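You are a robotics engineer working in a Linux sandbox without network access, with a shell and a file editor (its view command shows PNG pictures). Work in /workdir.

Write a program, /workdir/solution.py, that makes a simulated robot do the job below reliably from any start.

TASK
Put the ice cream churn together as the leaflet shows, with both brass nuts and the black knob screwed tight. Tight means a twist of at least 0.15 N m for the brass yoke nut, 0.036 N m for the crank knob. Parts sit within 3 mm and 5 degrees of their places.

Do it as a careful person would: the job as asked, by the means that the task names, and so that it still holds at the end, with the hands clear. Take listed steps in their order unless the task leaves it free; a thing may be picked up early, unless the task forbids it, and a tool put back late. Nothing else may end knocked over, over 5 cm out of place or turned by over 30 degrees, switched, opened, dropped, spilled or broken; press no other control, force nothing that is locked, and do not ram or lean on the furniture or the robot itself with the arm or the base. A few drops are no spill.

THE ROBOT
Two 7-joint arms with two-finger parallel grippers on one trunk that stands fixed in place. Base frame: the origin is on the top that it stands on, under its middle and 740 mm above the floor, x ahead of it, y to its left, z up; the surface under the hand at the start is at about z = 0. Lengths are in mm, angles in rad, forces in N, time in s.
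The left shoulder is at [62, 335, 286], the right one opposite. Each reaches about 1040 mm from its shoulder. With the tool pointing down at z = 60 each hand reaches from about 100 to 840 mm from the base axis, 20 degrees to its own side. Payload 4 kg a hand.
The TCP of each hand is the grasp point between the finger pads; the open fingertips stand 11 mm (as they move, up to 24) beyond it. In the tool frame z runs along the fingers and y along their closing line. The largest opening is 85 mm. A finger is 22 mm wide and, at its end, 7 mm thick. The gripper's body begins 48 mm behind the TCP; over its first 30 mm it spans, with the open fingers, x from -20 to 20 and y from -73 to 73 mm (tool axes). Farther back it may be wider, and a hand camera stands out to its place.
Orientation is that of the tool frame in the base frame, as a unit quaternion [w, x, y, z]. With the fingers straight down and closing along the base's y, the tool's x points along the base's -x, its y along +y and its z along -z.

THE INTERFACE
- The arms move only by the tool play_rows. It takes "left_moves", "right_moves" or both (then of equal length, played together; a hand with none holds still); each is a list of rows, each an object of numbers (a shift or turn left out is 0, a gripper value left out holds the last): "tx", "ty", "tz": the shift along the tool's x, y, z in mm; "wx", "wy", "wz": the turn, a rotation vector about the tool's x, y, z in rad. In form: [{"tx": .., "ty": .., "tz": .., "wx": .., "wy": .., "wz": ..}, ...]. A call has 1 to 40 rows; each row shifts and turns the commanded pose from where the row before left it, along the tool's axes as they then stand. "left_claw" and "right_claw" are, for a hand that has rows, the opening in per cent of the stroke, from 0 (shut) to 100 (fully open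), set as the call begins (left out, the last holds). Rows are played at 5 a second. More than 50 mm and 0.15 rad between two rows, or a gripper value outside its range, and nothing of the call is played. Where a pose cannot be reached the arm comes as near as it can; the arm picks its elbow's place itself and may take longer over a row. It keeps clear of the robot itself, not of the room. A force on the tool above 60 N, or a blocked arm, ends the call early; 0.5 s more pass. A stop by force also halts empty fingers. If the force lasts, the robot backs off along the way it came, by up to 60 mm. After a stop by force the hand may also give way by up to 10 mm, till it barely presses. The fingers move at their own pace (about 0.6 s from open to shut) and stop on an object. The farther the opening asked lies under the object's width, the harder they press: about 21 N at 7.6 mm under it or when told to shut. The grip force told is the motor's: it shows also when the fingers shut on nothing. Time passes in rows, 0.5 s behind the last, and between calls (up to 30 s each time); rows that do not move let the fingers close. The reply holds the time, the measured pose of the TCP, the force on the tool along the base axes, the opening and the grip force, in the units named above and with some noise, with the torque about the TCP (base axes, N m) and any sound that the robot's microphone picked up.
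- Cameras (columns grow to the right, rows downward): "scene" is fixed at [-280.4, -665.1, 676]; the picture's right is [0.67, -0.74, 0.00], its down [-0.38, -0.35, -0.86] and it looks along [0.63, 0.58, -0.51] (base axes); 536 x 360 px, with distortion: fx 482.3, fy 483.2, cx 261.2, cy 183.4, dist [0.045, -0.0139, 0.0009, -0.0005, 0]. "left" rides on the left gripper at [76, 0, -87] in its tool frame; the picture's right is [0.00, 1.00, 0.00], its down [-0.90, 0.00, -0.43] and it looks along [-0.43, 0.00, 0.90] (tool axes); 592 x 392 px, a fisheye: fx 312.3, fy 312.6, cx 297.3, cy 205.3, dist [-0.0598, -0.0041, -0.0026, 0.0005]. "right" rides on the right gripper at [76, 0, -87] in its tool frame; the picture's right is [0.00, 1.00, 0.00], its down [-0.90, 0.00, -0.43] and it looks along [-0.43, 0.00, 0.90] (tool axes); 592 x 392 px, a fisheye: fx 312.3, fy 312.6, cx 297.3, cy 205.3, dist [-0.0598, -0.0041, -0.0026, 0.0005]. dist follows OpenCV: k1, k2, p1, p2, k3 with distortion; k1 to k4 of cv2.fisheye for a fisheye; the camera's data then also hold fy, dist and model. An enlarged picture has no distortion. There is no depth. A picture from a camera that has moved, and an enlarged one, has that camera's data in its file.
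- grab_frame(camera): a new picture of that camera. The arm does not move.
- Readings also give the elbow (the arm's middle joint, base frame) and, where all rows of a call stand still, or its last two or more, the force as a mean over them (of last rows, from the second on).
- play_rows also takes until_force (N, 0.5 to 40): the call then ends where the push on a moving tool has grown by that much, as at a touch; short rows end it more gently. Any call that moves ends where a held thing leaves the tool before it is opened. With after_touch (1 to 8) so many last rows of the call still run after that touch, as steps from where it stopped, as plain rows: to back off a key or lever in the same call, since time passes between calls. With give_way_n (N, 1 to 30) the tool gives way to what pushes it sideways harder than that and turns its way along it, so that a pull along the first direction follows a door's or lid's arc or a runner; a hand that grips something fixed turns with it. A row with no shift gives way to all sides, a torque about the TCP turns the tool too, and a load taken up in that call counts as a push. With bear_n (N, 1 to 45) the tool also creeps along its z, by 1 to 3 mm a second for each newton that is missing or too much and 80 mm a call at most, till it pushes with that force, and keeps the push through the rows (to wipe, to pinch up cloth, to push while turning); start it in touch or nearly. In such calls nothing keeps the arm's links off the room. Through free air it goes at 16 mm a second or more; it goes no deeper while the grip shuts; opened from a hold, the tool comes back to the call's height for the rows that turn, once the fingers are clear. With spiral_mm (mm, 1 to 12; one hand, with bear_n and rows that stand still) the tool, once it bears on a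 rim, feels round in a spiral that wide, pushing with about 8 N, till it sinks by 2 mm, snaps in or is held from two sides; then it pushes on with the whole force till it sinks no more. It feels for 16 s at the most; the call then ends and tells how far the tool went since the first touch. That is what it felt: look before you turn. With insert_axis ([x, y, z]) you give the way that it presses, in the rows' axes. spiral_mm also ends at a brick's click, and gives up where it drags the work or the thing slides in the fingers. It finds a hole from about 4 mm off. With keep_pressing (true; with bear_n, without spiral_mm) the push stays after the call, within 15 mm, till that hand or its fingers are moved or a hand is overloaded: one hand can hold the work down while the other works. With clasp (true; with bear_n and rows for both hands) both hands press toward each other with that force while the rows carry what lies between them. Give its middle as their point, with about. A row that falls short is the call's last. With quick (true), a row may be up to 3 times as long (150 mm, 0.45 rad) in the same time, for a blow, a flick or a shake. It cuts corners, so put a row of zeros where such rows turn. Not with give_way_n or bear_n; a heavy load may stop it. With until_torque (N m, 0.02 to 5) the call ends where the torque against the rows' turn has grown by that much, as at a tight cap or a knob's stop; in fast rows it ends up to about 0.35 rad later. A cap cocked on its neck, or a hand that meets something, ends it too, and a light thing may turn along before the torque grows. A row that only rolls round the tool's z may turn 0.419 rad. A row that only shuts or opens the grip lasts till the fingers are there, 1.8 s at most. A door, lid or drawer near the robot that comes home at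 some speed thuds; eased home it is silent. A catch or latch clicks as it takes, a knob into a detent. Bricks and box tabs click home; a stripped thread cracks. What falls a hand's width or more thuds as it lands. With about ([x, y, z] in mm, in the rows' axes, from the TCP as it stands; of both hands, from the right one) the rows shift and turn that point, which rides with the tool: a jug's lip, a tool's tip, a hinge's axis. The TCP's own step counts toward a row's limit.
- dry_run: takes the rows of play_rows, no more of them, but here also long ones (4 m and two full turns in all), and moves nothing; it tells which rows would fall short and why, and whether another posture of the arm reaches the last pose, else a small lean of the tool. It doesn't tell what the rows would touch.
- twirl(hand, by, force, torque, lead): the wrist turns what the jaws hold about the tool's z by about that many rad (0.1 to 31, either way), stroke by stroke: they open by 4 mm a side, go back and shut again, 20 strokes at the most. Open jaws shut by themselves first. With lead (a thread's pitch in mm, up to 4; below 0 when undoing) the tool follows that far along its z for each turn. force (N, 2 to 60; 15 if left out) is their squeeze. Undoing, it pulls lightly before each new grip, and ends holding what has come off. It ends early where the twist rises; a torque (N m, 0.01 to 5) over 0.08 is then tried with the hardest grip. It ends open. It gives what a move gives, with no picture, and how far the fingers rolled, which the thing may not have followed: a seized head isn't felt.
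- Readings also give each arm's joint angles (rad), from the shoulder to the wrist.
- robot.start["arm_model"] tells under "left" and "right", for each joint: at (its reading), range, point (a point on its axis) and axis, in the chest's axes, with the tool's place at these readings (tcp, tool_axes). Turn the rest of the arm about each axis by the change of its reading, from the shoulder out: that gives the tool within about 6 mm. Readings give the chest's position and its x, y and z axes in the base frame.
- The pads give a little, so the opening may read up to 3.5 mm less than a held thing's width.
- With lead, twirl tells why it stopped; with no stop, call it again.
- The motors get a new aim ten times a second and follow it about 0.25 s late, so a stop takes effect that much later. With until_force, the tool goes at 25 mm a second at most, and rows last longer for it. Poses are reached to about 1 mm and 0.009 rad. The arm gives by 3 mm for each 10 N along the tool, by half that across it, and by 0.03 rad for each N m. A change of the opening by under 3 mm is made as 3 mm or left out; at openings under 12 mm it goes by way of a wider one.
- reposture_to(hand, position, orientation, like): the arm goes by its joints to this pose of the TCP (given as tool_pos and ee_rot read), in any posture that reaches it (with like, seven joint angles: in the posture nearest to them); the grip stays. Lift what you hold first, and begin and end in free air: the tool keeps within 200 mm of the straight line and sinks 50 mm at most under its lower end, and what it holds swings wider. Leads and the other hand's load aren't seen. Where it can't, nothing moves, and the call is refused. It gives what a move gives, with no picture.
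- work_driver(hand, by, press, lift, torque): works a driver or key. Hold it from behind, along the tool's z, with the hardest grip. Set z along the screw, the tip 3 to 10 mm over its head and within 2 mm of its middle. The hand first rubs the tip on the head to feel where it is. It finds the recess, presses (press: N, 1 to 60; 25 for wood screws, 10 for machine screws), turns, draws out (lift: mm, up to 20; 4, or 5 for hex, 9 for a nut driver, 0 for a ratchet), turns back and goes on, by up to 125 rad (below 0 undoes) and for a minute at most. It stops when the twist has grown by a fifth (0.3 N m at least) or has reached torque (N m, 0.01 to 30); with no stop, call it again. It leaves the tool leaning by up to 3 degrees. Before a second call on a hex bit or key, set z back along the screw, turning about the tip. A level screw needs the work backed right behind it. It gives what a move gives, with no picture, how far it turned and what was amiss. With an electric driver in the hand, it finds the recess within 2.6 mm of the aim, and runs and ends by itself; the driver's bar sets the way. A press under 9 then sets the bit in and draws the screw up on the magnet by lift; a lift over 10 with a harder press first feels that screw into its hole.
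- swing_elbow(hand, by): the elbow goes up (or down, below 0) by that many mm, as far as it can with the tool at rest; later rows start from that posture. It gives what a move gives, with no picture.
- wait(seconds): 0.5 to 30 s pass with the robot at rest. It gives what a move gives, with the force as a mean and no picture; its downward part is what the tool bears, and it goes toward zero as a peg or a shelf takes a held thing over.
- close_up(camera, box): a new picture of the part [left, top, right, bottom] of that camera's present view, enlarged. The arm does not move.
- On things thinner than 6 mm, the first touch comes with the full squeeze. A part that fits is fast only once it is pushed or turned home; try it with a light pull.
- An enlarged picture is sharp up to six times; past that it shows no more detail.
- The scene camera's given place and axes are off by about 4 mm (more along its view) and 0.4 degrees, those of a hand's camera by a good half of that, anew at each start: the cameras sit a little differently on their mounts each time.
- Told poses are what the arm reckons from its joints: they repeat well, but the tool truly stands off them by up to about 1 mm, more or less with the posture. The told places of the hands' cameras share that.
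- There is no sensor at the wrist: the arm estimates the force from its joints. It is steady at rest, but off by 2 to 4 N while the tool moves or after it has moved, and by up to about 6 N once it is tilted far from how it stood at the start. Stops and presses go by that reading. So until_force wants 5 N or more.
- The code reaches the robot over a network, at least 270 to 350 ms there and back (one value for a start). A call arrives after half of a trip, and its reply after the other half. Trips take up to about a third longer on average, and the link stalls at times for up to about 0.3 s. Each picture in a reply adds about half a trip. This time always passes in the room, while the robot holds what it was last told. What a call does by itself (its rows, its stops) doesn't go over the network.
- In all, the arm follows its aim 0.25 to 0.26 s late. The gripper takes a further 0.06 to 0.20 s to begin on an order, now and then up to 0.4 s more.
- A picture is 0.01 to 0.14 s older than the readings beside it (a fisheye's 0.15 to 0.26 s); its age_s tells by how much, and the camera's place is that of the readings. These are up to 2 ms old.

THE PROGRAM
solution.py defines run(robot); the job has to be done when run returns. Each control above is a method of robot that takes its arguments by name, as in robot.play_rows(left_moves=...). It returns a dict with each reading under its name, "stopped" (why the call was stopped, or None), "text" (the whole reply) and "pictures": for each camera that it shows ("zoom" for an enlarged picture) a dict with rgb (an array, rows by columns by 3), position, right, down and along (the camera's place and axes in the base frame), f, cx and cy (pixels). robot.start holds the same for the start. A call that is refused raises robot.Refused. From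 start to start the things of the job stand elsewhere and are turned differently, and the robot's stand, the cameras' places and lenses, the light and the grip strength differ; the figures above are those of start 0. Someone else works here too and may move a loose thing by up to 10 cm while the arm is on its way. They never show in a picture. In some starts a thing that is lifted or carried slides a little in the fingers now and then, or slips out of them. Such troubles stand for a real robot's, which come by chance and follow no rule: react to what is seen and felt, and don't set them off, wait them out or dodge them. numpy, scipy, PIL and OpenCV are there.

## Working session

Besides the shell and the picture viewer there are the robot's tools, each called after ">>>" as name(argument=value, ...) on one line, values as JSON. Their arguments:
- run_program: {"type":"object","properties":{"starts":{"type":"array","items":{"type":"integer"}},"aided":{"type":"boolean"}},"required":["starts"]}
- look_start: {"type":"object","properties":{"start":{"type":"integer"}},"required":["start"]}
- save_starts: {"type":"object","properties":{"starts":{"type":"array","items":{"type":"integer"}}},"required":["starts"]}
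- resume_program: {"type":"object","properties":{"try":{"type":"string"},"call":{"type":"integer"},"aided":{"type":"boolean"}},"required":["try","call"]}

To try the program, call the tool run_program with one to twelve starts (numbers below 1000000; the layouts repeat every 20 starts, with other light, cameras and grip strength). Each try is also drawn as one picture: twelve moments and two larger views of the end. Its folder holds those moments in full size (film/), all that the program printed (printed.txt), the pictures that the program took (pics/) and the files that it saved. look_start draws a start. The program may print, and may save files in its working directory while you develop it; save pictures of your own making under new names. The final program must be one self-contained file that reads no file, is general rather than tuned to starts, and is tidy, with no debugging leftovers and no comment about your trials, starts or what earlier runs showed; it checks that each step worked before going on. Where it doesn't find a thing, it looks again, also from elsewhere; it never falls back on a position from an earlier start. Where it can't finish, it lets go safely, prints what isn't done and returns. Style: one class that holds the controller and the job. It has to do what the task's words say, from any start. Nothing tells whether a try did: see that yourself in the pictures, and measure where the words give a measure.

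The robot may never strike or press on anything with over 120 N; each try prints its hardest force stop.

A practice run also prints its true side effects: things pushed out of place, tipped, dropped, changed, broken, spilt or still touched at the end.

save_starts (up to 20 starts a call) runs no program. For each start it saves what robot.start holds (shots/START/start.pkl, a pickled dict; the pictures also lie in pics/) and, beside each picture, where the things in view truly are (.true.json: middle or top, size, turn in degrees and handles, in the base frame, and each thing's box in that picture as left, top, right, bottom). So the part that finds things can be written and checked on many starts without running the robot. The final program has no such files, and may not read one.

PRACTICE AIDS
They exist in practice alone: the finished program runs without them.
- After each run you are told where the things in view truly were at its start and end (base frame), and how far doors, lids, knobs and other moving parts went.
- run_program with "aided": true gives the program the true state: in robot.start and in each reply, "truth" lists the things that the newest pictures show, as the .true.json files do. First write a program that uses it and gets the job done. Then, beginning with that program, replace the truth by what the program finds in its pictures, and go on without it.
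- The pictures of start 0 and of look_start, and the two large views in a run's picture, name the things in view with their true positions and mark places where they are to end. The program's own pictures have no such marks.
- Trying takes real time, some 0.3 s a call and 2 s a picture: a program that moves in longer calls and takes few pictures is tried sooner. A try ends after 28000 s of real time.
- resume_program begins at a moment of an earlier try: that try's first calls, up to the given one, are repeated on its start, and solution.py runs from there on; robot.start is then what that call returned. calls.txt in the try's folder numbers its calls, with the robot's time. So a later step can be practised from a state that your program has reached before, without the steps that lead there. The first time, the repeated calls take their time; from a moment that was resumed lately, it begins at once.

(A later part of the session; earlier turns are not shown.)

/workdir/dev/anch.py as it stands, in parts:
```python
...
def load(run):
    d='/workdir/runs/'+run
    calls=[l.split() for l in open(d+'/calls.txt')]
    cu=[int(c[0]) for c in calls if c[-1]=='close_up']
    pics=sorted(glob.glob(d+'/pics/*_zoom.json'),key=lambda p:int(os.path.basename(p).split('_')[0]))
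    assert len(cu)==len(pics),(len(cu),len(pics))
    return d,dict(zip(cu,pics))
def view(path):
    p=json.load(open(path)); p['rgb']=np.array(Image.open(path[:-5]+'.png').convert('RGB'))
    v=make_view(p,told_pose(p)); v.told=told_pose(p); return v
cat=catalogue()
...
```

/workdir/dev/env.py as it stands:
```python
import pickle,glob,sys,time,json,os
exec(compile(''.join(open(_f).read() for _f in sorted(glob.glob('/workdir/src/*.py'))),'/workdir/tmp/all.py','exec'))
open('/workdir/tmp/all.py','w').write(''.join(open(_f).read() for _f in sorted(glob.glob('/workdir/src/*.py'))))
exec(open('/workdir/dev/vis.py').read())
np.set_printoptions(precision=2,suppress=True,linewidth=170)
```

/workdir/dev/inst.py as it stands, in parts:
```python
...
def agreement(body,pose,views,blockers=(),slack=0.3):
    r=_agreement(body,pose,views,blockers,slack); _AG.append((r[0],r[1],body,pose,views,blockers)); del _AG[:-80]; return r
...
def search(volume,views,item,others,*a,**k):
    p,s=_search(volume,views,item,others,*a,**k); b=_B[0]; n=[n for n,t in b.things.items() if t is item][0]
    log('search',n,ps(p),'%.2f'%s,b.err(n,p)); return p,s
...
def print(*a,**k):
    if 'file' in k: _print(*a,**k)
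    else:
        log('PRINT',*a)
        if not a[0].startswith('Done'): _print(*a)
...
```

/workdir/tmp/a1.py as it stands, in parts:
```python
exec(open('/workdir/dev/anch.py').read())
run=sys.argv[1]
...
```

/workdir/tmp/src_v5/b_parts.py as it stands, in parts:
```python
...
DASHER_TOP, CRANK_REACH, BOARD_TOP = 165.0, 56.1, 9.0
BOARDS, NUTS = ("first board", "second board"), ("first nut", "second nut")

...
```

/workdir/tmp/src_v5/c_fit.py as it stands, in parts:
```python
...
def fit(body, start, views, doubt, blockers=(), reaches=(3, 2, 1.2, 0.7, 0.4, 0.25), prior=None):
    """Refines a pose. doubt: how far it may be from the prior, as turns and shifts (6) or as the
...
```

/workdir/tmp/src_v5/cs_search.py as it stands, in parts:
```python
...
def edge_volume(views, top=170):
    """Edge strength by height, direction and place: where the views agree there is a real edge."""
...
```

```bash
cd /workdir; cat src/d_arm.py src/e_plan.py; cat dev/inst.py dev/last.py dev/seq.py dev/lg.sh
```

```text
# ---------------------------------------------------------------- the arms

def arm_layout(model, chest):
    """Shoulder, link lengths, joint senses and limits, from the arm's model stretched upright."""
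    points = np.array([*model["point"], model["tcp"]], float)
    axes = np.array(model["axis"], float)
    for joint, angle in enumerate(model["at"]):
        back = turn(-angle * axes[joint], points[joint])
        points[joint + 1:] = apply(back, points[joint + 1:])
        axes[joint + 1:] = axes[joint + 1:] @ back[:3, :3].T
    limits = np.array(model["range"])[:, 1]
    limits[:6:2] = np.minimum(limits[:6:2], 2.4)    # keeps the rolling joints off their ends
    return Record(shoulder=np.r_[points[0, :2], points[1, 2]] + chest, links=np.diff(points[1::2, 2]),
                  senses=np.sign(axes[:, 1] + axes[:, 2]), limits=limits)


def euler_angles(matrices):
    """Both sets of z-y-z angles of rotation matrices."""
    first = np.arctan2(matrices[..., 1, 2], matrices[..., 0, 2])
    second = np.arccos(np.clip(matrices[..., 2, 2], -1, 1))
    third = np.arctan2(matrices[..., 2, 1], -matrices[..., 2, 0])
    return wrap(np.stack([np.stack([first, second, third], -1),
                          np.stack([first + np.pi, -second, third + np.pi], -1)], -2))


def postures(arm, poses):
    """Joint angles (pose, posture, joint) that reach the poses with the elbow up, and the room that
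    each posture leaves to the limits, in rad."""
    poses = np.asarray(poses)[:, None]
    upper, fore, hand = arm.links
    line = poses[..., :3, 3] - hand * poses[..., :3, 2] - arm.shoulder
    span, line = norm(line)[..., None], unit(line)
    near = np.minimum((upper ** 2 - fore ** 2 + span ** 2) / (2 * span), upper - 0.01)
    up = unit(Z - line * line[..., 2:])
    out = np.cross(up, line) * np.sign(arm.shoulder[1])
    swing = np.arange(-30, 61, 15)[:, None] * DEG
    elbow = near * line + np.sqrt(upper ** 2 - near ** 2) * (np.cos(swing) * up + np.sin(swing) * out)
    first, second = unit(elbow), unit(span * line - elbow)
    hinge = unit(np.cross(first, second))
    shoulder, forearm = (np.stack([np.cross(hinge, link), hinge, link], -1) for link in (first, second))
    bend = np.arccos(np.clip((first * second).sum(-1), -1, 1))[..., None]
    inner = euler_angles(shoulder)
    outer = euler_angles(forearm.swapaxes(-1, -2) @ poses[..., :3, :3] * (-1, -1, 1))
    joints = np.concatenate([np.concatenate([inner[..., i, :], bend, outer[..., j, :]], -1)
                             for i, j in product((0, 1), (0, 1))], 1) * arm.senses
    room = (arm.limits - np.abs(joints)).min(-1)
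    return joints, np.minimum(room, (upper + fore - 8 - span[..., 0]) / 120)


def between(start, goal, step=45, angle=0.14, long_way=False):
    """Poses from start (left out) to goal along a straight line, swinging and rolling evenly."""
    swing = swing_between(start[:3, 2], goal[:3, 2])
    roll = heading(inverse(turn(swing) @ start) @ goal)
    roll -= long_way * np.copysign(2 * np.pi, roll)
    line = goal[:3, 3] - start[:3, 3]
    count = int(max(1, np.ceil(norm(line) / step), np.ceil(np.hypot(norm(swing), roll) / angle)))
    return [shift(line * part) @ turn(swing * part, start[:3, 3]) @ start @ turn(Z * roll * part)
            for part in np.arange(1, count + 1) / count]


def rows_through(poses):
    """The rows that lead from the first pose through the others."""
    steps = (inverse(a) @ b for a, b in zip(poses, poses[1:]))
    return [dict(zip(("tx", "ty", "tz", "wx", "wy", "wz"), map(float, (*step[:3, 3], *rotvec(step)))))
            for step in steps]


def box_gaps(boxes, tool, columns):
    """For each box of a hand, the gap to the nearest of the points (3 x n); below 0 if one is inside."""
    back = inverse(tool).astype(np.float32)
    x, y, z = back[:3, :3] @ columns + back[:3, 3:]
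    near = (np.abs(x - 20) < 115) & (np.abs(y) < 115) & (np.abs(z + 170) < 235)
    low = np.where(boxes[:, 0] == 0, (0, -99, 0), boxes[:, 0])
    gaps = [np.maximum(low[:, k, None] - values, values - boxes[:, 1, k, None])
            for k, values in enumerate((x[near], np.abs(y[near]), z[near]))]
    return np.maximum(np.maximum(gaps[0], gaps[1]), gaps[2]).min(1, initial=100)


# ---------------------------------------------------------------- room for the hand, and grips

BOX_SLACK = np.array([1.5, 1.5, 2.5, 3, 6, 8, 8, 8, 8, 12])
SPARE, RUN_UP, CEILING, WIDE_OPEN = 16.0, 35.0, 222.0, 85.0


@cache
def hand_corners(opening):
    """The corners of the hand's boxes, box by box."""
    corners = np.array([list(product(*box.T)) for box in hand_boxes(opening)])
    return np.concatenate([corners, corners * (1, -1, 1)], 1)


def hand_shape(boxes, grain=500):
    return shape([block(box[:, 0], side * box[:, 1], box[:, 2], creases=False)
                  for box in boxes for side in (-1, 1)], 500, grain)


def ground(boards, points, margin=2.0):
    """The height of the table, or of a board, under the points."""
    on_board = np.zeros(points.shape[:-1], bool)
    for pose in boards:
        on_board |= (np.abs(apply(inverse(pose), points)[..., :2]) < np.array([110, 100]) + margin).all(-1)
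    return on_board * BOARD_TOP


def clearance(scene, tool, opening, load=None):
    """The room in mm that a hand and its load (points in the tool frame) have to spare."""
    corners = apply(tool, hand_corners(opening))
    if ((corners[..., 2] - ground(scene.boards, corners)).min(1) < BOX_SLACK).any():
        return -10.0
    room = (box_gaps(hand_boxes(opening), tool, scene.columns) - BOX_SLACK).min()
    if load is not None and room > -1:
        room = min(room, scene.tree.query(apply(tool, load), distance_upper_bound=40)[0].min() - 3)
    return min(room, 30.0)


def least_room(scene, tools, opening, load=None):
    return min(clearance(scene, tool, opening, load) for tool in tools)


def lowest(tool, opening, load=None):
    low = apply(tool, hand_corners(opening))[..., 2].min()
    return low if load is None else min(low, apply(tool, load)[:, 2].min())


def raised(tool, level, opening, load, way=Z):
    return shift(way * max(0, level - lowest(tool, opening, load))) @ tool


def ways_up(scene, tool, opening, load, way, heights):
    """Paths from a pose to travelling height: straight and, for a leaning tool, straightening it."""
    yield [tool, raised(tool, CEILING, opening, load, way)]
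    for height in heights[1:] if tool[2, 2] > -0.98 else ():
        bend = shift(way * height) @ tool
        top = raised(turn(swing_between(tool[:3, 2], -Z), bend[:3, 3]) @ bend, CEILING, opening, load, way)
        if least_room(scene, between(bend, top, 20), opening, load) > 3:
            yield [tool, bend, top]
            return


def ways_out(scene, arm, tool, opening, load):
    """The room above a pose in the freest direction that the arm can follow, and the paths that way."""
    ways = [Z] + [Z + 0.35 * compass(angle) for angle in np.arange(8) * np.pi / 4]
    if tool[2, 2] < -0.6:
        ways.insert(1, tool[:3, 2] / tool[2, 2])
    heights = np.arange(12, max(13, CEILING + 10 - lowest(tool, opening, load)), 22)
    room, best = -np.inf, []
    for way in ways:
        gap = least_room(scene, [shift(way * height) @ tool for height in heights], opening, load)
        if gap > room + 1.5:
            paths = ways_up(scene, tool, opening, load, way, heights)
            if paths := [path for path in paths if np.isfinite(strain(arm, path[1:])).all()]:
                room, best = gap, paths
        if room > 2:
            break
    return room, best


def way_across(scene, arm, start, goal, opening, load, long_way):
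    """The lowest free path between the tops of two ways out, bowed away from the shoulder; None if there is none."""
    for level in CEILING + np.arange(0, 200, 25):
        up, down = (raised(pose, level, opening, load) for pose in (start, goal))
        path = np.array([up, *between(up, down, long_way=long_way)])
        spokes = path[:, :2, 3] - arm.shoulder[:2]
        least = np.minimum(np.linspace(*norm(spokes[[0, -1]]), len(path)), 450)
        path[:, :2, 3] += unit(spokes) * np.maximum(0, least - norm(spokes))[:, None]
        if all(lowest(pose, opening, load) > CEILING - 5 and clearance(scene, pose, opening, load) > 3
               for pose in path[1:]):
            return list(path)
    return None


def crowding(room):
    """What it costs to have only this much room."""
    return max(0.0, 1 - room / 8) ** 2 * 2 if room >= 0 else np.inf


def strain(arm, tools):
    """What it costs an arm to reach each of the poses."""
    room = postures(arm, tools)[1].max(1)
    return np.where(room > 0.05, 5 * np.maximum(0, 0.35 - room), np.inf)


def cheapest_first(options, further_cost):
    """Yields (cost, option) from such pairs by rising cost, with a further cost reckoned only as needed."""
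    heap = [(cost, False, k, option) for k, (cost, option) in enumerate(options) if np.isfinite(cost)]
    heapq.heapify(heap)
    while heap:
        cost, complete, k, option = heapq.heappop(heap)
        if complete:
            yield cost, option
        elif np.isfinite(cost := cost + further_cost(option)):
            heapq.heappush(heap, (cost, True, k, option))


def pad_places(site, pitch):
    """The ways to lay the pads on a grip at this pitch, best first: (cost, tool pose about the grip's axis)."""
    stretch = np.linspace(site.low, site.high, 40)
    length = site.high - site.low
    places = {}
    for height, bite in product(np.linspace(site.high, site.low, int(length / 10) + 3), (4, 6, 8, 10, 14, 20, 28)):
        aside, depth = np.sin(pitch) * (stretch - height), np.cos(pitch) * (stretch - height) + bite
        on_pad = (np.abs(aside) < 10) & (depth > 1) & (depth < 34)
        covered = on_pad.mean() * length
        if covered > 3.5 and (abs(pitch) > 0.6 or height - bite * np.cos(pitch) > 1.5):
            cost = 2 * max(0, 1 - covered / min(length, 18)) + abs(aside[on_pad].mean()) / 12
            cost += max(0, 1 - depth[on_pad].mean() / 10) + bite / 200
            tool = pointing_down((0, 0, height), 0, pitch) @ shift(0, 0, bite - fingertip(site.width))
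            places[tuple(np.round(tool[:3, 3] / 1.5))] = cost, tool
    return sorted(places.values(), key=lambda place: place[0])


def fits_fingers(body, site, tool):
    """Whether the fingers can come round a part and shut on it, the tool's pose being in its frame."""
    trials = ((site.width + 4, 0), (site.width + SPARE / 2, 0), (site.width + SPARE / 2, RUN_UP / 2))
    return all(box_gaps(hand_boxes(opening), tool @ shift(0, 0, -back), body.cloud.T).min() > 0.7
               for opening, back in trials)


def approaches(item):
    """The sides from which to take hold of a part where it lies, from above or aslant."""
    up = item.pose[2, :3]
    level = np.arctan2(up[0], -up[1])
    for site, pitch in product(item.grips, np.arange(-165, 166, 15) * DEG):
        places = pad_places(site, pitch)
        ways = level + np.arange(0, 360, 15) * DEG if site.ways is None else np.array(site.ways) * DEG
        for way in ways if places else ():
            spin = upright((site.x, 0, 0), way - np.pi / 2)
            tool = item.pose @ spin @ places[0][1]
            if tool[2, 2] < -0.4 and abs(tool[2, 1]) < 0.6:
                yield Record(site=site, pitch=pitch, spin=spin, places=places, tool=tool, grasp=None,
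                             cost=0.6 * (1 + tool[2, 2]) + 3 * abs(tool[2, 1]))


def best_grasp(scene, item, approach):
    """The firmest grasp from this side that the part and its surroundings leave room for."""
    site, best = approach.site, Record(cost=np.inf)
    for (cost, place), spare in product(approach.places, (SPARE, SPARE / 2)):
        cost, tool, room = cost + (spare < SPARE), item.pose @ approach.spin @ place, np.inf
        for opening, back in ((site.width, 0), (site.width + spare, 0), (site.width + spare, RUN_UP)):
            if cost + crowding(room) < best.cost:
                room = min(room, clearance(scene, tool @ shift(0, 0, -back), opening))
        if cost + crowding(room) < best.cost and fits_fingers(item.body, site, approach.spin @ place):
            best = Record(cost=cost + crowding(room), site=site, place=place, tool=approach.spin @ place,
                          opening=site.width + spare)
    return best


def set_down_poses(body, held):
    """How a part held at this pose in the tool frame can be stood on the table: (cost, its pose),
    upright or else on its side."""
    closing = unit(held[1, :3] * (1, 1, 0))
    for cost, angle in ((0, 0), (5, np.pi / 2), (5, -np.pi / 2)):
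        pose = resting(body, turn(closing * angle))
        rise = -(pose @ inverse(held))[2, 2]
        if rise > -0.05 and (cost == 0 or rise > 0.4):
            yield cost + 2 * (1 - rise) ** 2, pose




# ======== dev instrumentation
import pickle, glob, time, traceback, os
np.set_printoptions(precision=1, suppress=True, linewidth=200)
TN=dict(pail='ice cream pail',leaflet='churn leaflet',basket='ironing basket',yoke='churn yoke',can='cream can',dasher='ice cream dasher',cover='can cover',crank='ice cream crank',knob='crank knob')
TN.update({n:'brass yoke nut' for n in NUTS})
_LOG=open('log.txt','w'); _B=[None]; _T0=time.time(); _STOP=[None]
def log(*a):
    b=_B[0]; print(f"[{b.n} {b.state['clock']:.0f}s r{time.time()-_T0:.0f}]"+' '*b.depth,*a,file=_LOG,flush=True)
def ps(p):
    return 'None' if p is None else f"({p[0,3]:.1f},{p[1,3]:.1f},{p[2,3]:.1f} l{lean(p)/DEG:.1f} h{heading(p)/DEG:.0f})"
def _overlay(view,body,pose,bl):
    im=np.clip(view.image[:,:,::-1],0,255).astype(np.uint8).copy()
    idx=visible_edges(body,pose,view,bl)
    if len(idx):
        f=match_edges(body,pose,view,idx,0.3); ok=f.clear*np.exp(-.5*(f.gap/np.maximum(.3,f.pixel))**2)
        for (u,v),o in zip(project(view,f.points),ok):
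            cv2.circle(im,(int(u*8),int(v*8)),9,(0,255,0) if o>.4 else (255,0,255),-1,cv2.LINE_AA,3)
    s=440/max(im.shape[:2]); im=cv2.resize(im[::-1,::-1],None,fx=s,fy=s,interpolation=cv2.INTER_AREA)
    return cv2.copyMakeBorder(im,0,440-im.shape[0],0,440-im.shape[1],0)
def snap(tag,body,pose,views,bl=()):
    cv2.imwrite(f'o{_B[0].n:04d}_{tag.replace(" ","")}.jpg',np.hstack([_overlay(v,body,pose,bl) for v in views[:4]]),[1,80])
_agreement=agreement; _AG=[]
def agreement(body,pose,views,blockers=(),slack=0.3):
    r=_agreement(body,pose,views,blockers,slack); _AG.append((r[0],r[1],body,pose,views,blockers)); del _AG[:-80]; return r
_contrast=contrast
def contrast(v,p,b):
    r=_contrast(v,p,b); log('contrast %.3f'%r)
    if unit(v.pose[:3,3]-p.mean(0))[2]<.9: cv2.imwrite(f'o{_B[0].n:04d}_mouth.jpg',np.clip(v.image[::-1,::-1,::-1],0,255).astype(np.uint8))
    return r
_wl=with_lugs
def with_lugs(p,v):
    r=_wl(p,v)
    if r is not p: log('LUGS turned',ps(p),'->',ps(r),_B[0].err('pail',r))
    return r
_search=search
def search(volume,views,item,others,*a,**k):
    p,s=_search(volume,views,item,others,*a,**k); b=_B[0]; n=[n for n,t in b.things.items() if t is item][0]
    log('search',n,ps(p),'%.2f'%s,b.err(n,p)); return p,s
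class Stop(Exception): pass
class Dev(ChurnBuilder):
    KEEP=('cameras','stud_sides','mounted','offered','load','holder','parked','surveys','mishaps','n','step','truth','start0')
    def __init__(self,robot):
        _B[0]=self; self.n=0; self.depth=0; self.step=0; self.truth={}; self.skip=0; self.k=0; self.state=robot.start
        if robot.start['clock']<0.3:
            self.start0=robot.start; ChurnBuilder.__init__(self,robot); self.eat(robot.start)
        else:
            key='%.2f_%.1f'%(robot.start['clock'],sum(robot.start['left_tool_pos'])+sum(robot.start['right_tool_pos']))
            fs=sorted(glob.glob('/workdir/runs/*/ck_*_%s.pkl'%key))
            if not fs:
                fs=sorted(glob.glob('/workdir/runs/*/ck_*_%.2f_*.pkl'%robot.start['clock']))
            d=pickle.load(open(fs[-1],'rb'))
            ChurnBuilder.__init__(self,Record(start=d['start0'])); self.robot=robot; self.state=robot.start
            for n,t in d.pop('things').items(): self.things[n].__dict__.update(t)
            self.__dict__.update(d); self.mounted=set(self.mounted); self.offered|=self.mounted; self.skip=self.step; log('resumed',fs[-1])
    def ck(self,tag):
        d={k:v for k,v in self.__dict__.items() if k in self.KEEP+EXTRA_KEEP}
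        d['things']={n:{k:v for k,v in t.__dict__.items() if k not in('body','rests','grips','period','dark','colour')} for n,t in self.things.items()}
        d['cameras']={h:Record(**{**c.__dict__,'lens':Record(**{**c.lens.__dict__,'image':np.zeros(c.lens.image.shape,np.uint8)})}) for h,c in self.cameras.items()}
        d['start0']={**self.start0,'pictures':{h:{**p,'rgb':p['rgb']*0} for h,p in self.start0['pictures'].items()}}
        if self.n==getattr(self,'ckn',-1) or self.last not in ('play_rows','wait','twirl','close_up'): return
        self.ckn=self.n
        key='%.2f_%.1f'%(self.state['clock'],sum(self.state['left_tool_pos'])+sum(self.state['right_tool_pos']))
        pickle.dump(d,open(f'ck_{self.n:04d}{tag.replace(" ","")}_{key}.pkl','wb'))
    last=None
    def eat(self,r):
        t=r.get('truth')
        if t:
            t=t['things'] if isinstance(t,dict) else t
            for x in t:
                if x['name']=='brass yoke nut':
                    self.truth.setdefault('nuts',[]); self.truth['nuts']=[y for y in self.truth['nuts'] if norm(np.subtract(y['centre'],x['centre']))>15][-3:]+[x]
                else:
                    o=self.truth.get(x['name'])
                    if o and 'centre' in x and 'centre' in o and norm(np.subtract(o['centre'],x['centre']))>4 and not(self.load and TN[self.load.name]==x['name']): log('TRUTH moved',x['name'],o['centre'],'->',x['centre'],'tilt',x.get('tilt'))
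                    self.truth[x['name']]=x
    def err(self,n,p):
        if p is None or not self.truth: return ''
        c=apply(p,self.things[n].body.centre)
        ts=self.truth.get('nuts',[]) if n in NUTS else [self.truth[TN[n]]] if TN.get(n) in self.truth else []
        if not ts: return ''
        t=min(ts,key=lambda t:norm(c-t['centre'])); return f"err{c-t['centre']} ttilt{t.get('tilt')} tyaw{t.get('yaw')}"
    def call(self,name,**a):
        try: r=ChurnBuilder.call(self,name,**a)
        except self.robot.Refused as e:
            self.n+=1; self.last=None; log('REFUSED',name,str(e)[:300]); raise
        self.n+=1; self.last=name; self.eat(r)
        if 'out of reach' in r.get('text','') and name!='dry_run': log('REACH',[l for l in r['text'].split('\n') if 'out of reach' in l])
        if r.get('stopped'): log('stopped',name,r['stopped'][:160],{k:v for k,v in a.items() if 'moves' not in k})
        if name=='dry_run' and 'would fall short' in r['text']: log('dry',r['text'][:260].replace('\n',' '))
        elif name=='twirl' or 'spiral_mm' in a: log(name,' | '.join(l for l in r['text'].split('\n') if not l.startswith(('left_','right_','chest','clock','truth','head pan','stops so')))[:400])
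        elif 'sound' in r.get('text','') or 'heard' in r.get('text',''): log('SOUND',[l for l in r['text'].split('\n') if 'sound' in l or 'heard' in l])
        return r
    def persist(self,step,*a,**k):
        self.k+=1
        if self.k<self.skip: return True
        self.step=self.k; self.ck('step'); 
        if STOP_AT and self.k>=STOP_AT: raise Stop
        log('STEP',self.k,step.__name__,a); return ChurnBuilder.persist(self,step,*a,**k)
def _wrap(name,before=None,after=None,ck=False):
    f=getattr(ChurnBuilder,name)
    def g(self,*a,**k):
        if ck: self.ck(name)
        if before: log(name,*before(self,*a,**k))
        self.depth+=1; del _AG[:]
        try: r=f(self,*a,**k)
        except RuntimeError as e:
            if not hasattr(e,'seen'):
                e.seen=1; log('!!',name,e)
                if _AG: x=max(_AG,key=lambda x:x[0]); log('   best agreement %.2f'%x[0]); snap('fail'+name,*x[2:])
            raise
        finally: self.depth-=1
        if after: log(name,'->',*after(self,r,*a,**k))
        return r
    g.__name__=name; setattr(Dev,name,g)
def _measured(s,r,n,views):
    snap('m'+n,s.things[n].body,r[0],views,s.others(n)); return n,ps(r[0]),'%.2f'%r[1],s.err(n,r[0])
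def _inhand(s,r):
    x=max(_AG,key=lambda x:x[0]); l=s.load; p=s.tool(l.hand)@l.held; snap('h'+l.name,x[2],p,x[4],x[5])
    v=x[4][0]; pickle.dump(dict(view=Record(**{**v.__dict__,'image':v.image.astype(np.float16),'blockers':[]}),tool=s.tool(l.hand),opening=s.opening(l.hand),name=l.name,site=l.site,first=_AG[0][3],best=p,truth=s.truth,poses={n:t.pose for n,t in s.things.items()}),open(f'h{s.n:04d}.pkl','wb'))
    return 'change %.1f score %.2f first %.2f'%(r,x[0],_AG[0][0]),ps(p),s.err(l.name,p),'w',s.opening(l.hand)
def _seat(s,r,n):
    best={}
    for x in _AG:
        if id(x[2]) not in best or x[0]>best[id(x[2])][0]: best[id(x[2])]=x
    for k,x in enumerate(best.values()): snap(f's{n}{k}',*x[2:])
    return ps(r[0]),r[1],[('%.2f'%x[0],ps(x[3])) for x in best.values()]
def _plan(s,r,*a):
    if r is None: return ('NO PLAN',)
    if not hasattr(r,'side') and not hasattr(r,'turn') and not r.then: return (r.hand[0],)
    return r.hand,ps(r.goal),*((f'pitch {r.side.pitch/DEG:.0f} direct {r.direct} open {r.opening:.0f} w {r.grasp.site.width}',) if hasattr(r,'side') else ())
_nm=lambda s,*a,**k:[x for x in a if isinstance(x,(str,int,float))]
for _n in ('set_up','survey','set_down','spin_down','tighten_nut','tighten_knob','set_crank','clear_hands'): _wrap(_n,_nm)
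for _n in ('locate','insert'): _wrap(_n,_nm,ck=True)
_wrap('pick',_nm,lambda s,r,n:(r,'w',s.opening(s.load.hand),'ag %.2f'%_AG[-1][0] if _AG else ''))
_wrap('measure',None,_measured); _wrap('look_in_hand',None,_inhand); _wrap('sight_seat',None,_seat)
_wrap('in_place',None,lambda s,r,n:(n,r,ps(inverse(s.things['pail'].pose)@s.things[n].pose)))
_wrap('take_stock',None,lambda s,r,*a:('gone',r))
_wrap('reposture',lambda s,h,g,l:(h,np.round(s.state[h+'_joint angles'],1),'like',l),lambda s,r,h,*a:(r,np.round(s.state[h+'_joint angles'],1)))
_st=ChurnBuilder.still_there
def _still(self,n,views):
    del _AG[:]; r=_st(self,n,views)
    if _AG and (not r or _AG[-1][0]<.42): log('still_there',n,r,'%.2f %.0fmm'%_AG[-1][:2]); snap('t'+n,*_AG[-1][2:])
    return r
Dev.still_there=_still
_fp=ChurnBuilder.follow_pail
def _follow(self,start,views):
    old=self.things['pail'].pose; t0=time.process_time(); r=_fp(self,start,views); p=self.things['pail'].pose
    if not r or old is None or norm(p[:3,3]-old[:3,3])+90*abs(heading(p@inverse(old)))>2: log('follow_pail',r,ps(old),'->',ps(p),'%.2f'%_AG[-1][0],self.err('pail',p),len(views),'t%.1f'%(time.process_time()-t0))
    return r
Dev.follow_pail=_follow
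_rf=ChurnBuilder.reach_first
def _reach(self,*a):
    r=_rf(self,*a); t=_plan(self,r)
    if len(t)>1 or r is None: log('reach',*t,r and np.round(self.state[r.hand+'_joint angles'],1))
    elif abs(self.state[r.hand+'_joint angles'][0])>2 or abs(self.state[r.hand+'_joint angles'][2])>2: log('wound',r.hand,np.round(self.state[r.hand+'_joint angles'],1))
    return r
Dev.reach_first=_reach
_lg=ChurnBuilder.let_go
def _letgo(self,hand,opening):
    if self.carries(hand): log('let_go',self.load.name,ps(self.tool(hand)@self.load.held),'F',self.state[hand+'_wrist_force'])
    _lg(self,hand,opening)
Dev.let_go=_letgo
_print=print
def print(*a,**k):
    if 'file' in k: _print(*a,**k)
    else:
        log('PRINT',*a)
        if not a[0].startswith('Done'): _print(*a)
EXTRA_KEEP=(); STOP_AT=0
def run(robot):
    b=Dev(robot)
    try: b.build()
    except Stop: pass
    except Exception: log(traceback.format_exc()); _print(traceback.format_exc()[-600:])
    _print('calls',b.n,'clock',b.state['clock'],'real %.0f'%(time.time()-_T0))
import sys,glob,os,cv2,numpy as np
# usage: last.py run firstcall lastcall [every]  -> tmp/last.png
d='/workdir/runs/'+sys.argv[1]
calls=[l.split() for l in open(d+'/calls.txt')]
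cu=[int(c[0]) for c in calls if c[-1]=='close_up']
pics=sorted(glob.glob(d+'/pics/*_zoom.png'),key=lambda p:int(os.path.basename(p).split('_')[0]))
sel=[(k,p) for k,p in zip(cu,pics) if int(sys.argv[2])<=k<=int(sys.argv[3])][::int(sys.argv[4]) if len(sys.argv)>4 else 1]
S=int(os.environ.get('S',300)); N=int(os.environ.get('N',4)); ims=[]
for k,p in sel[:24]:
    im=cv2.imread(p)[::-1,::-1]; s=S/max(im.shape[:2]); im=cv2.resize(im,None,fx=s,fy=s,interpolation=cv2.INTER_AREA)
    im=cv2.copyMakeBorder(im,0,S-im.shape[0],0,S-im.shape[1],0); cv2.putText(im,str(k),(4,16),0,.55,(0,0,255),2); ims.append(im)
while len(ims)%N: ims.append(ims[0]*0)
cv2.imwrite('/workdir/tmp/last.png',np.vstack([np.hstack(ims[i:i+N]) for i in range(0,len(ims),N)])); print([k for k,_ in sel])
import sys,glob,os,json,numpy as np
d='/workdir/runs/'+sys.argv[1]
calls=[l.split() for l in open(d+'/calls.txt')]
cu=[int(c[0]) for c in calls if c[-1]=='close_up']
pics=sorted(glob.glob(d+'/pics/*_zoom.json'),key=lambda p:int(os.path.basename(p).split('_')[0]))
out=[]
for k,p in zip(cu,pics):
    if int(sys.argv[2])<=k<=int(sys.argv[3]):
        j=json.load(open(p)); 
        if j['position'][2]<float(sys.argv[4]): out.append('%d(%d,%d,%d)'%(k,*j['position']))
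print(' '.join(out))
#!/bin/bash
# compact log view: lg.sh run [from-call [to-call]]
awk -v a=${2:-0} -v b=${3:-99999} '{n=substr($1,2)+0} n>=a && n<=b' /workdir/runs/$1/log.txt | grep -v "PRINT Done\|stopped twirl\|in_place.*False (-\?[0-9][0-9][0-9]\|stopped play_rows.*as much as was asked\|stopped play_rows.*it sank" | sed -e 's/ r[0-9]*\]/]/; s/ hand would fall short: row [0-9, ]*/ /; s/ (1 is at the shoulder)//; s/play_rows .* joints allow[^|]*| /spiral /; s/the commanded pose.*//; s/ ttilt/ t/; s/ tyaw/ y/' | cut -c1-${W:-170}
```

```bash
cd /workdir; cat runs/041_start102/printed.txt; python3 dev/seq.py 041_start102 900 1400 260; S=300 N=5 python3 dev/last.py 041_start102 1100 1260
```

```text
Done: find the parts.
Done: mount the can.
Done: mount the dasher.
Done: mount the cover.
Done: mount the yoke.
Setback: the first nut slipped out of the fingers.
Done: tighten the first nut.
Done: tighten the second nut.
Done: tighten the first nut.
Setback: the crank slipped out of the fingers.
Setback: the crank slipped out of the fingers.
Setback: the crank does not stay in its place.
Setback: the crank slipped out of the fingers.
Setback: the crank does not stay in its place.
Not done: mount the crank; tighten the knob; set the crank across the yoke.
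928(362,-109,156) 1022(297,-119,107) 1124(472,355,138) 1134(359,292,129) 1164(375,288,127) 1174(357,300,129) 1204(235,288,178) 1214(212,285,167) 1244(234,288,178) 1254(213,284,167) 1284(235,288,178) 1294(211,287,167) 1324(233,288,178) 1334(211,286,167) 1364(233,289,178) 1374(212,285,168)
[1100, 1105, 1106, 1111, 1112, 1117, 1118, 1124, 1134, 1145, 1146, 1151, 1152, 1157, 1158, 1164, 1174, 1185, 1186, 1191, 1192, 1197, 1198, 1204, 1214, 1225, 1226, 1231, 1232, 1237, 1238, 1244, 1254]
```

View /workdir/tmp/last.png

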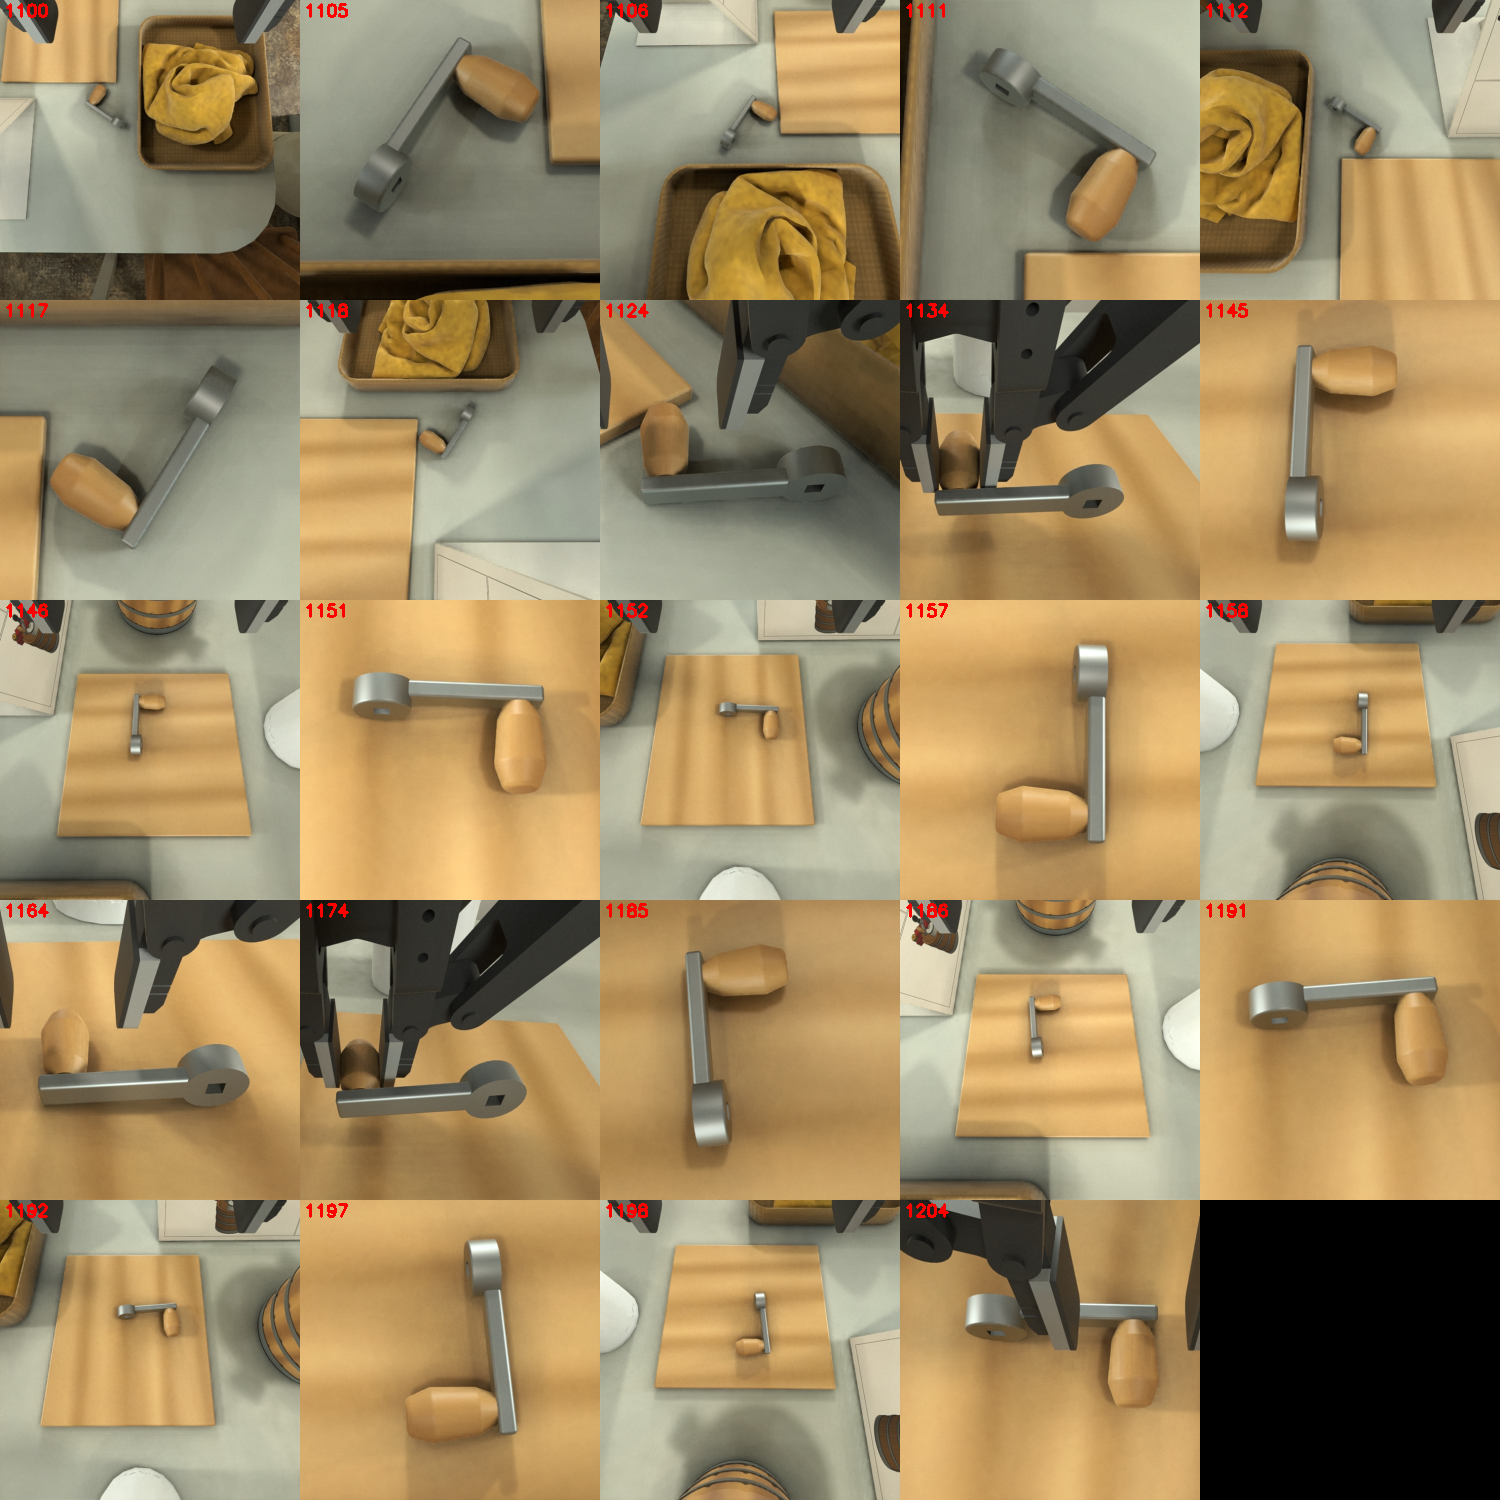

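```bash
cd /workdir; S=360 N=4 python3 dev/last.py 041_start102 1204 1254; cat dev/plan1.py; cat tmp/p1.py; cat dev/anch.py | head -40; sed -n 1195,1260p runs/041_start102/calls.txt | tr '\n' ';'
```

```text
[1204, 1214, 1225, 1226, 1231, 1232, 1237, 1238, 1244, 1254]
exec(open('/workdir/dev/env.py').read())
class R: pass
def mk(s):
    r=R(); r.start=pickle.load(open(f'shots/{s}/start.pkl','rb')); b=ChurnBuilder(r)
    for n,p in pickle.load(open(f'tmp/poses{s}.pkl','rb')).items():
        t=b.things[n]
        if t.grips:
            if n in NUTS: p=upright(p[:3,3])
            if n=='can' and lean(p)>1 and p[0,2]<0: p=p@turn(X*np.pi,(0,0,54))
            foot=apply(p,t.body.corners)[:,2].min(); p=shift(0,0,(9 if foot>5.5 else 0)-foot)@p
        t.pose=p
    b.stud_sides={NUTS[0]:1,NUTS[1]:-1}
    return b
if __name__=='__main__':
  for s in sys.argv[1].split(','):
    b=mk(int(s)); out=[]
    for n in ORDER:
        t0=time.time(); c,p=next(b.pick_plans(n),(np.inf,None)); P=b.things[n].pose
        if p is None: out.append(f'{n} NONE {time.time()-t0:.0f}s')
        else: out.append(f"{n} {c:.1f}{p.hand[0]}"+(f" p{p.side.pitch/DEG:.0f}" if abs(p.side.pitch)>.01 else '')+('' if p.direct else f' STAGE el{np.arcsin(-p.goal[2,2])/DEG:.0f}')+(' narrow' if p.opening-p.grasp.site.width<10 else '')+(f' {time.time()-t0:.0f}s' if time.time()-t0>3 else '')+(f" tip{apply(p.grasp.tool,Z*fingertip(p.grasp.site.width))[2]:.1f}" if s=='0' else ''))
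        b.things[n].pose=b.seat(n)[0]; b.mounted.append(n)
        if n in NUTS: b.things[n].pose[2,3]=129.5
    c,p=next(b.holder_plans(b.things['knob'].pose[:3,3]),(np.inf,None))
    print(s,'; '.join(out),'| holder %.1f'%c,p and (p.hand,p.goal[:3,2].round(1),p.goal[2,0].round(1)))
exec(open('/workdir/dev/plan1.py').read().split("if __name__")[0])
c=pickle.load(open(glob.glob('runs/039_start26/ck_0113*')[0],'rb'))
r=R(); r.start=c['start0']; b=ChurnBuilder(r)
print(np.array(r.start['arm_model']['left']['range']).T, b.arms['left'])
for n,t in c['things'].items(): b.things[n].pose=t['pose']
can=b.things['can']
if can.pose[0,2]<0: can.pose=can.pose@turn(X*np.pi,54*Z)
for flip in (0,1):
    if flip: can.pose=can.pose@turn(X*np.pi,54*Z)
    print(can.pose[:3,2:].T)
    t0=time.time()
    for k,(cost,p) in zip(range(8),b.pick_plans('can')):
        j,room=postures(b.arms[p.hand],[p.then[0]])
        room_,paths=ways_out(b.scene('can'),b.arms[p.hand],p.then[0],58,b.cargo('can',inverse(p.grasp.tool)))
        print('%.1f'%cost,p.hand,p.then[0][:3,3],p.then[0][:3,2],'pitch %.0f'%(p.side.pitch/DEG),j[0,room[0].argmax()],'%.2f'%room.max(),[[q[:3,3] for q in pa[1:]] for pa in paths],'%.1f'%(time.time()-t0))
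import sys,glob,json,pickle,re,os
src=''.join(open(f).read() for f in sorted(glob.glob('/workdir/src/*.py')))
exec(src)
from PIL import Image
np.set_printoptions(precision=2,suppress=True,linewidth=200)
def load(run):
    d='/workdir/runs/'+run
    calls=[l.split() for l in open(d+'/calls.txt')]
    cu=[int(c[0]) for c in calls if c[-1]=='close_up']
    pics=sorted(glob.glob(d+'/pics/*_zoom.json'),key=lambda p:int(os.path.basename(p).split('_')[0]))
    assert len(cu)==len(pics),(len(cu),len(pics))
    return d,dict(zip(cu,pics))
def view(path):
    p=json.load(open(path)); p['rgb']=np.array(Image.open(path[:-5]+'.png').convert('RGB'))
    v=make_view(p,told_pose(p)); v.told=told_pose(p); return v
cat=catalogue()
def study(run,names=('nut','knob')):
    d,pics=load(run)
    cks=sorted((int(os.path.basename(f)[3:7]),f) for f in glob.glob(d+'/ck_*.pkl'))
    for l in open(d+'/log.txt'):
        m=re.match(r'\[(\d+) .*measure -> (.*?) \(([-\d.]+),([-\d.]+),([-\d.]+) l.*?h(-?\d+)\) ([\d.]+) err\[(.*?)\]',l)
        if not m or not any(n in m[2] for n in names) or float(m[5])<100: continue
        n=int(m[1]); name=m[2]; z=float(m[5]); err=np.array(m[8].split(),float)
        ck=[f for k,f in cks if k<=n]
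        if not ck: continue
        c=pickle.load(open(ck[-1],'rb'))
        ids=[k for k in sorted(pics) if k<=n][-6:]
        if ids[1]!=ids[0]+1 or ids[0]<n-40: continue
        vs=[view(pics[k]) for k in ids]
        nxt=[f for k,f in cks if k>=n]
        c2=pickle.load(open(nxt[0],'rb')) if nxt else c
        yield n,name,np.array([float(m[3]),float(m[4]),z]),float(m[6]),err,c,c2,vs,ids
1195 2233.6 s play_rows;1196 2234.9 s wait;1197 2235.2 s close_up;1198 2235.7 s close_up;1199 2236.9 s dry_run;1200 2240.0 s play_rows;1201 2241.0 s play_rows;1202 2248.9 s play_rows;1203 2250.3 s wait;1204 2250.6 s close_up;1205 2251.8 s play_rows;1206 2253.7 s play_rows;1207 2255.1 s play_rows;1208 2255.6 s dry_run;1209 2258.2 s play_rows;1210 2259.2 s play_rows;1211 2260.2 s play_rows;1212 2268.6 s play_rows;1213 2269.9 s wait;1214 2270.2 s close_up;1215 2272.1 s play_rows;1216 2273.9 s play_rows;1217 2275.2 s wait;1218 2276.6 s play_rows;1219 2277.8 s play_rows;1220 2278.2 s dry_run;1221 2280.4 s play_rows;1222 2288.0 s play_rows;1223 2289.0 s play_rows;1224 2290.3 s wait;1225 2290.7 s close_up;1226 2291.1 s close_up;1227 2291.7 s dry_run;1228 2294.9 s play_rows;1229 2295.9 s play_rows;1230 2297.2 s wait;1231 2297.5 s close_up;1232 2298.0 s close_up;1233 2298.5 s dry_run;1234 2306.1 s play_rows;1235 2307.2 s play_rows;1236 2308.5 s wait;1237 2308.8 s close_up;1238 2309.3 s close_up;1239 2310.3 s dry_run;1240 2313.4 s play_rows;1241 2314.3 s play_rows;1242 2322.2 s play_rows;1243 2323.5 s wait;1244 2323.8 s close_up;1245 2325.0 s play_rows;1246 2326.9 s play_rows;1247 2328.3 s play_rows;1248 2328.9 s dry_run;1249 2331.7 s play_rows;1250 2332.7 s play_rows;1251 2333.7 s play_rows;1252 2342.0 s play_rows;1253 2343.3 s wait;1254 2343.6 s close_up;1255 2345.6 s play_rows;1256 2347.4 s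 play_rows;1257 2348.7 s wait;1258 2350.1 s play_rows;1259 2351.3 s play_rows;1260 2351.7 s dry_run;
```

View /workdir/tmp/last.png

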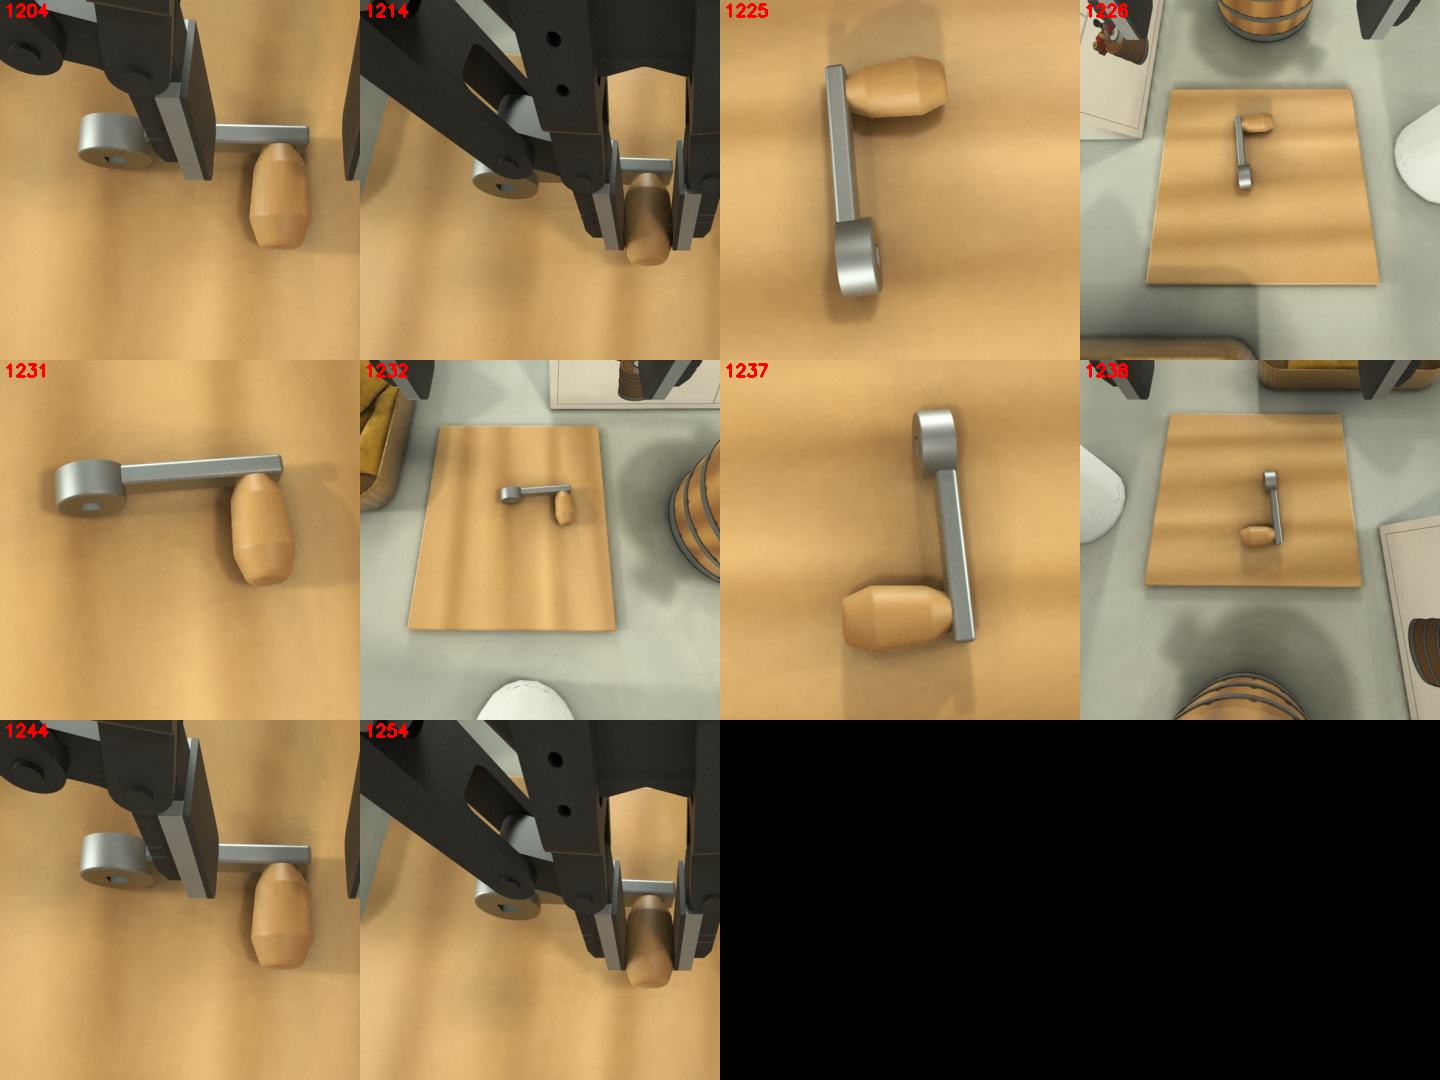

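```bash
cd /workdir; cat dev/env.py; cat > tmp/p2.py <<'EOF'
exec(open('/workdir/dev/anch.py').read().split("def study")[0])
import time
d,pics=load('041_start102')
vs=[view(pics[k]) for k in (1225,1231,1237)]
wide=[view(pics[k]) for k in (1226,1232,1238)]
it=cat['crank']
vol=edge_volume(wide)
p,s=search(vol,wide,it,[],[])
p=fit(it.body,p,vs,(0.15,0.15,0.15,4,4,4)); print(p,agreement(it.body,p,vs))
b,s=search(vol,wide,cat['first board'],[],[]); print(b,s)
pickle.dump((p,b),open('tmp/crank102.pkl','wb'))
EOF
python3 tmp/p2.py
```

```text
import pickle,glob,sys,time,json,os
exec(compile(''.join(open(_f).read() for _f in sorted(glob.glob('/workdir/src/*.py'))),'/workdir/tmp/all.py','exec'))
open('/workdir/tmp/all.py','w').write(''.join(open(_f).read() for _f in sorted(glob.glob('/workdir/src/*.py'))))
exec(open('/workdir/dev/vis.py').read())
np.set_printoptions(precision=2,suppress=True,linewidth=170)
[[  0.09  -0.02  -1.   280.18]
 [ -1.    -0.05  -0.09 348.54]
 [ -0.04   1.    -0.03   9.86]
 [  0.     0.     0.     1.  ]] (np.float64(0.4889722171653663), np.float64(1070.3764024914417))
[[  1.    -0.    -0.   254.73]
 [  0.     1.     0.   345.13]
 [  0.    -0.     1.    -0.41]
 [  0.     0.     0.     1.  ]] 0.6745683414543009
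```

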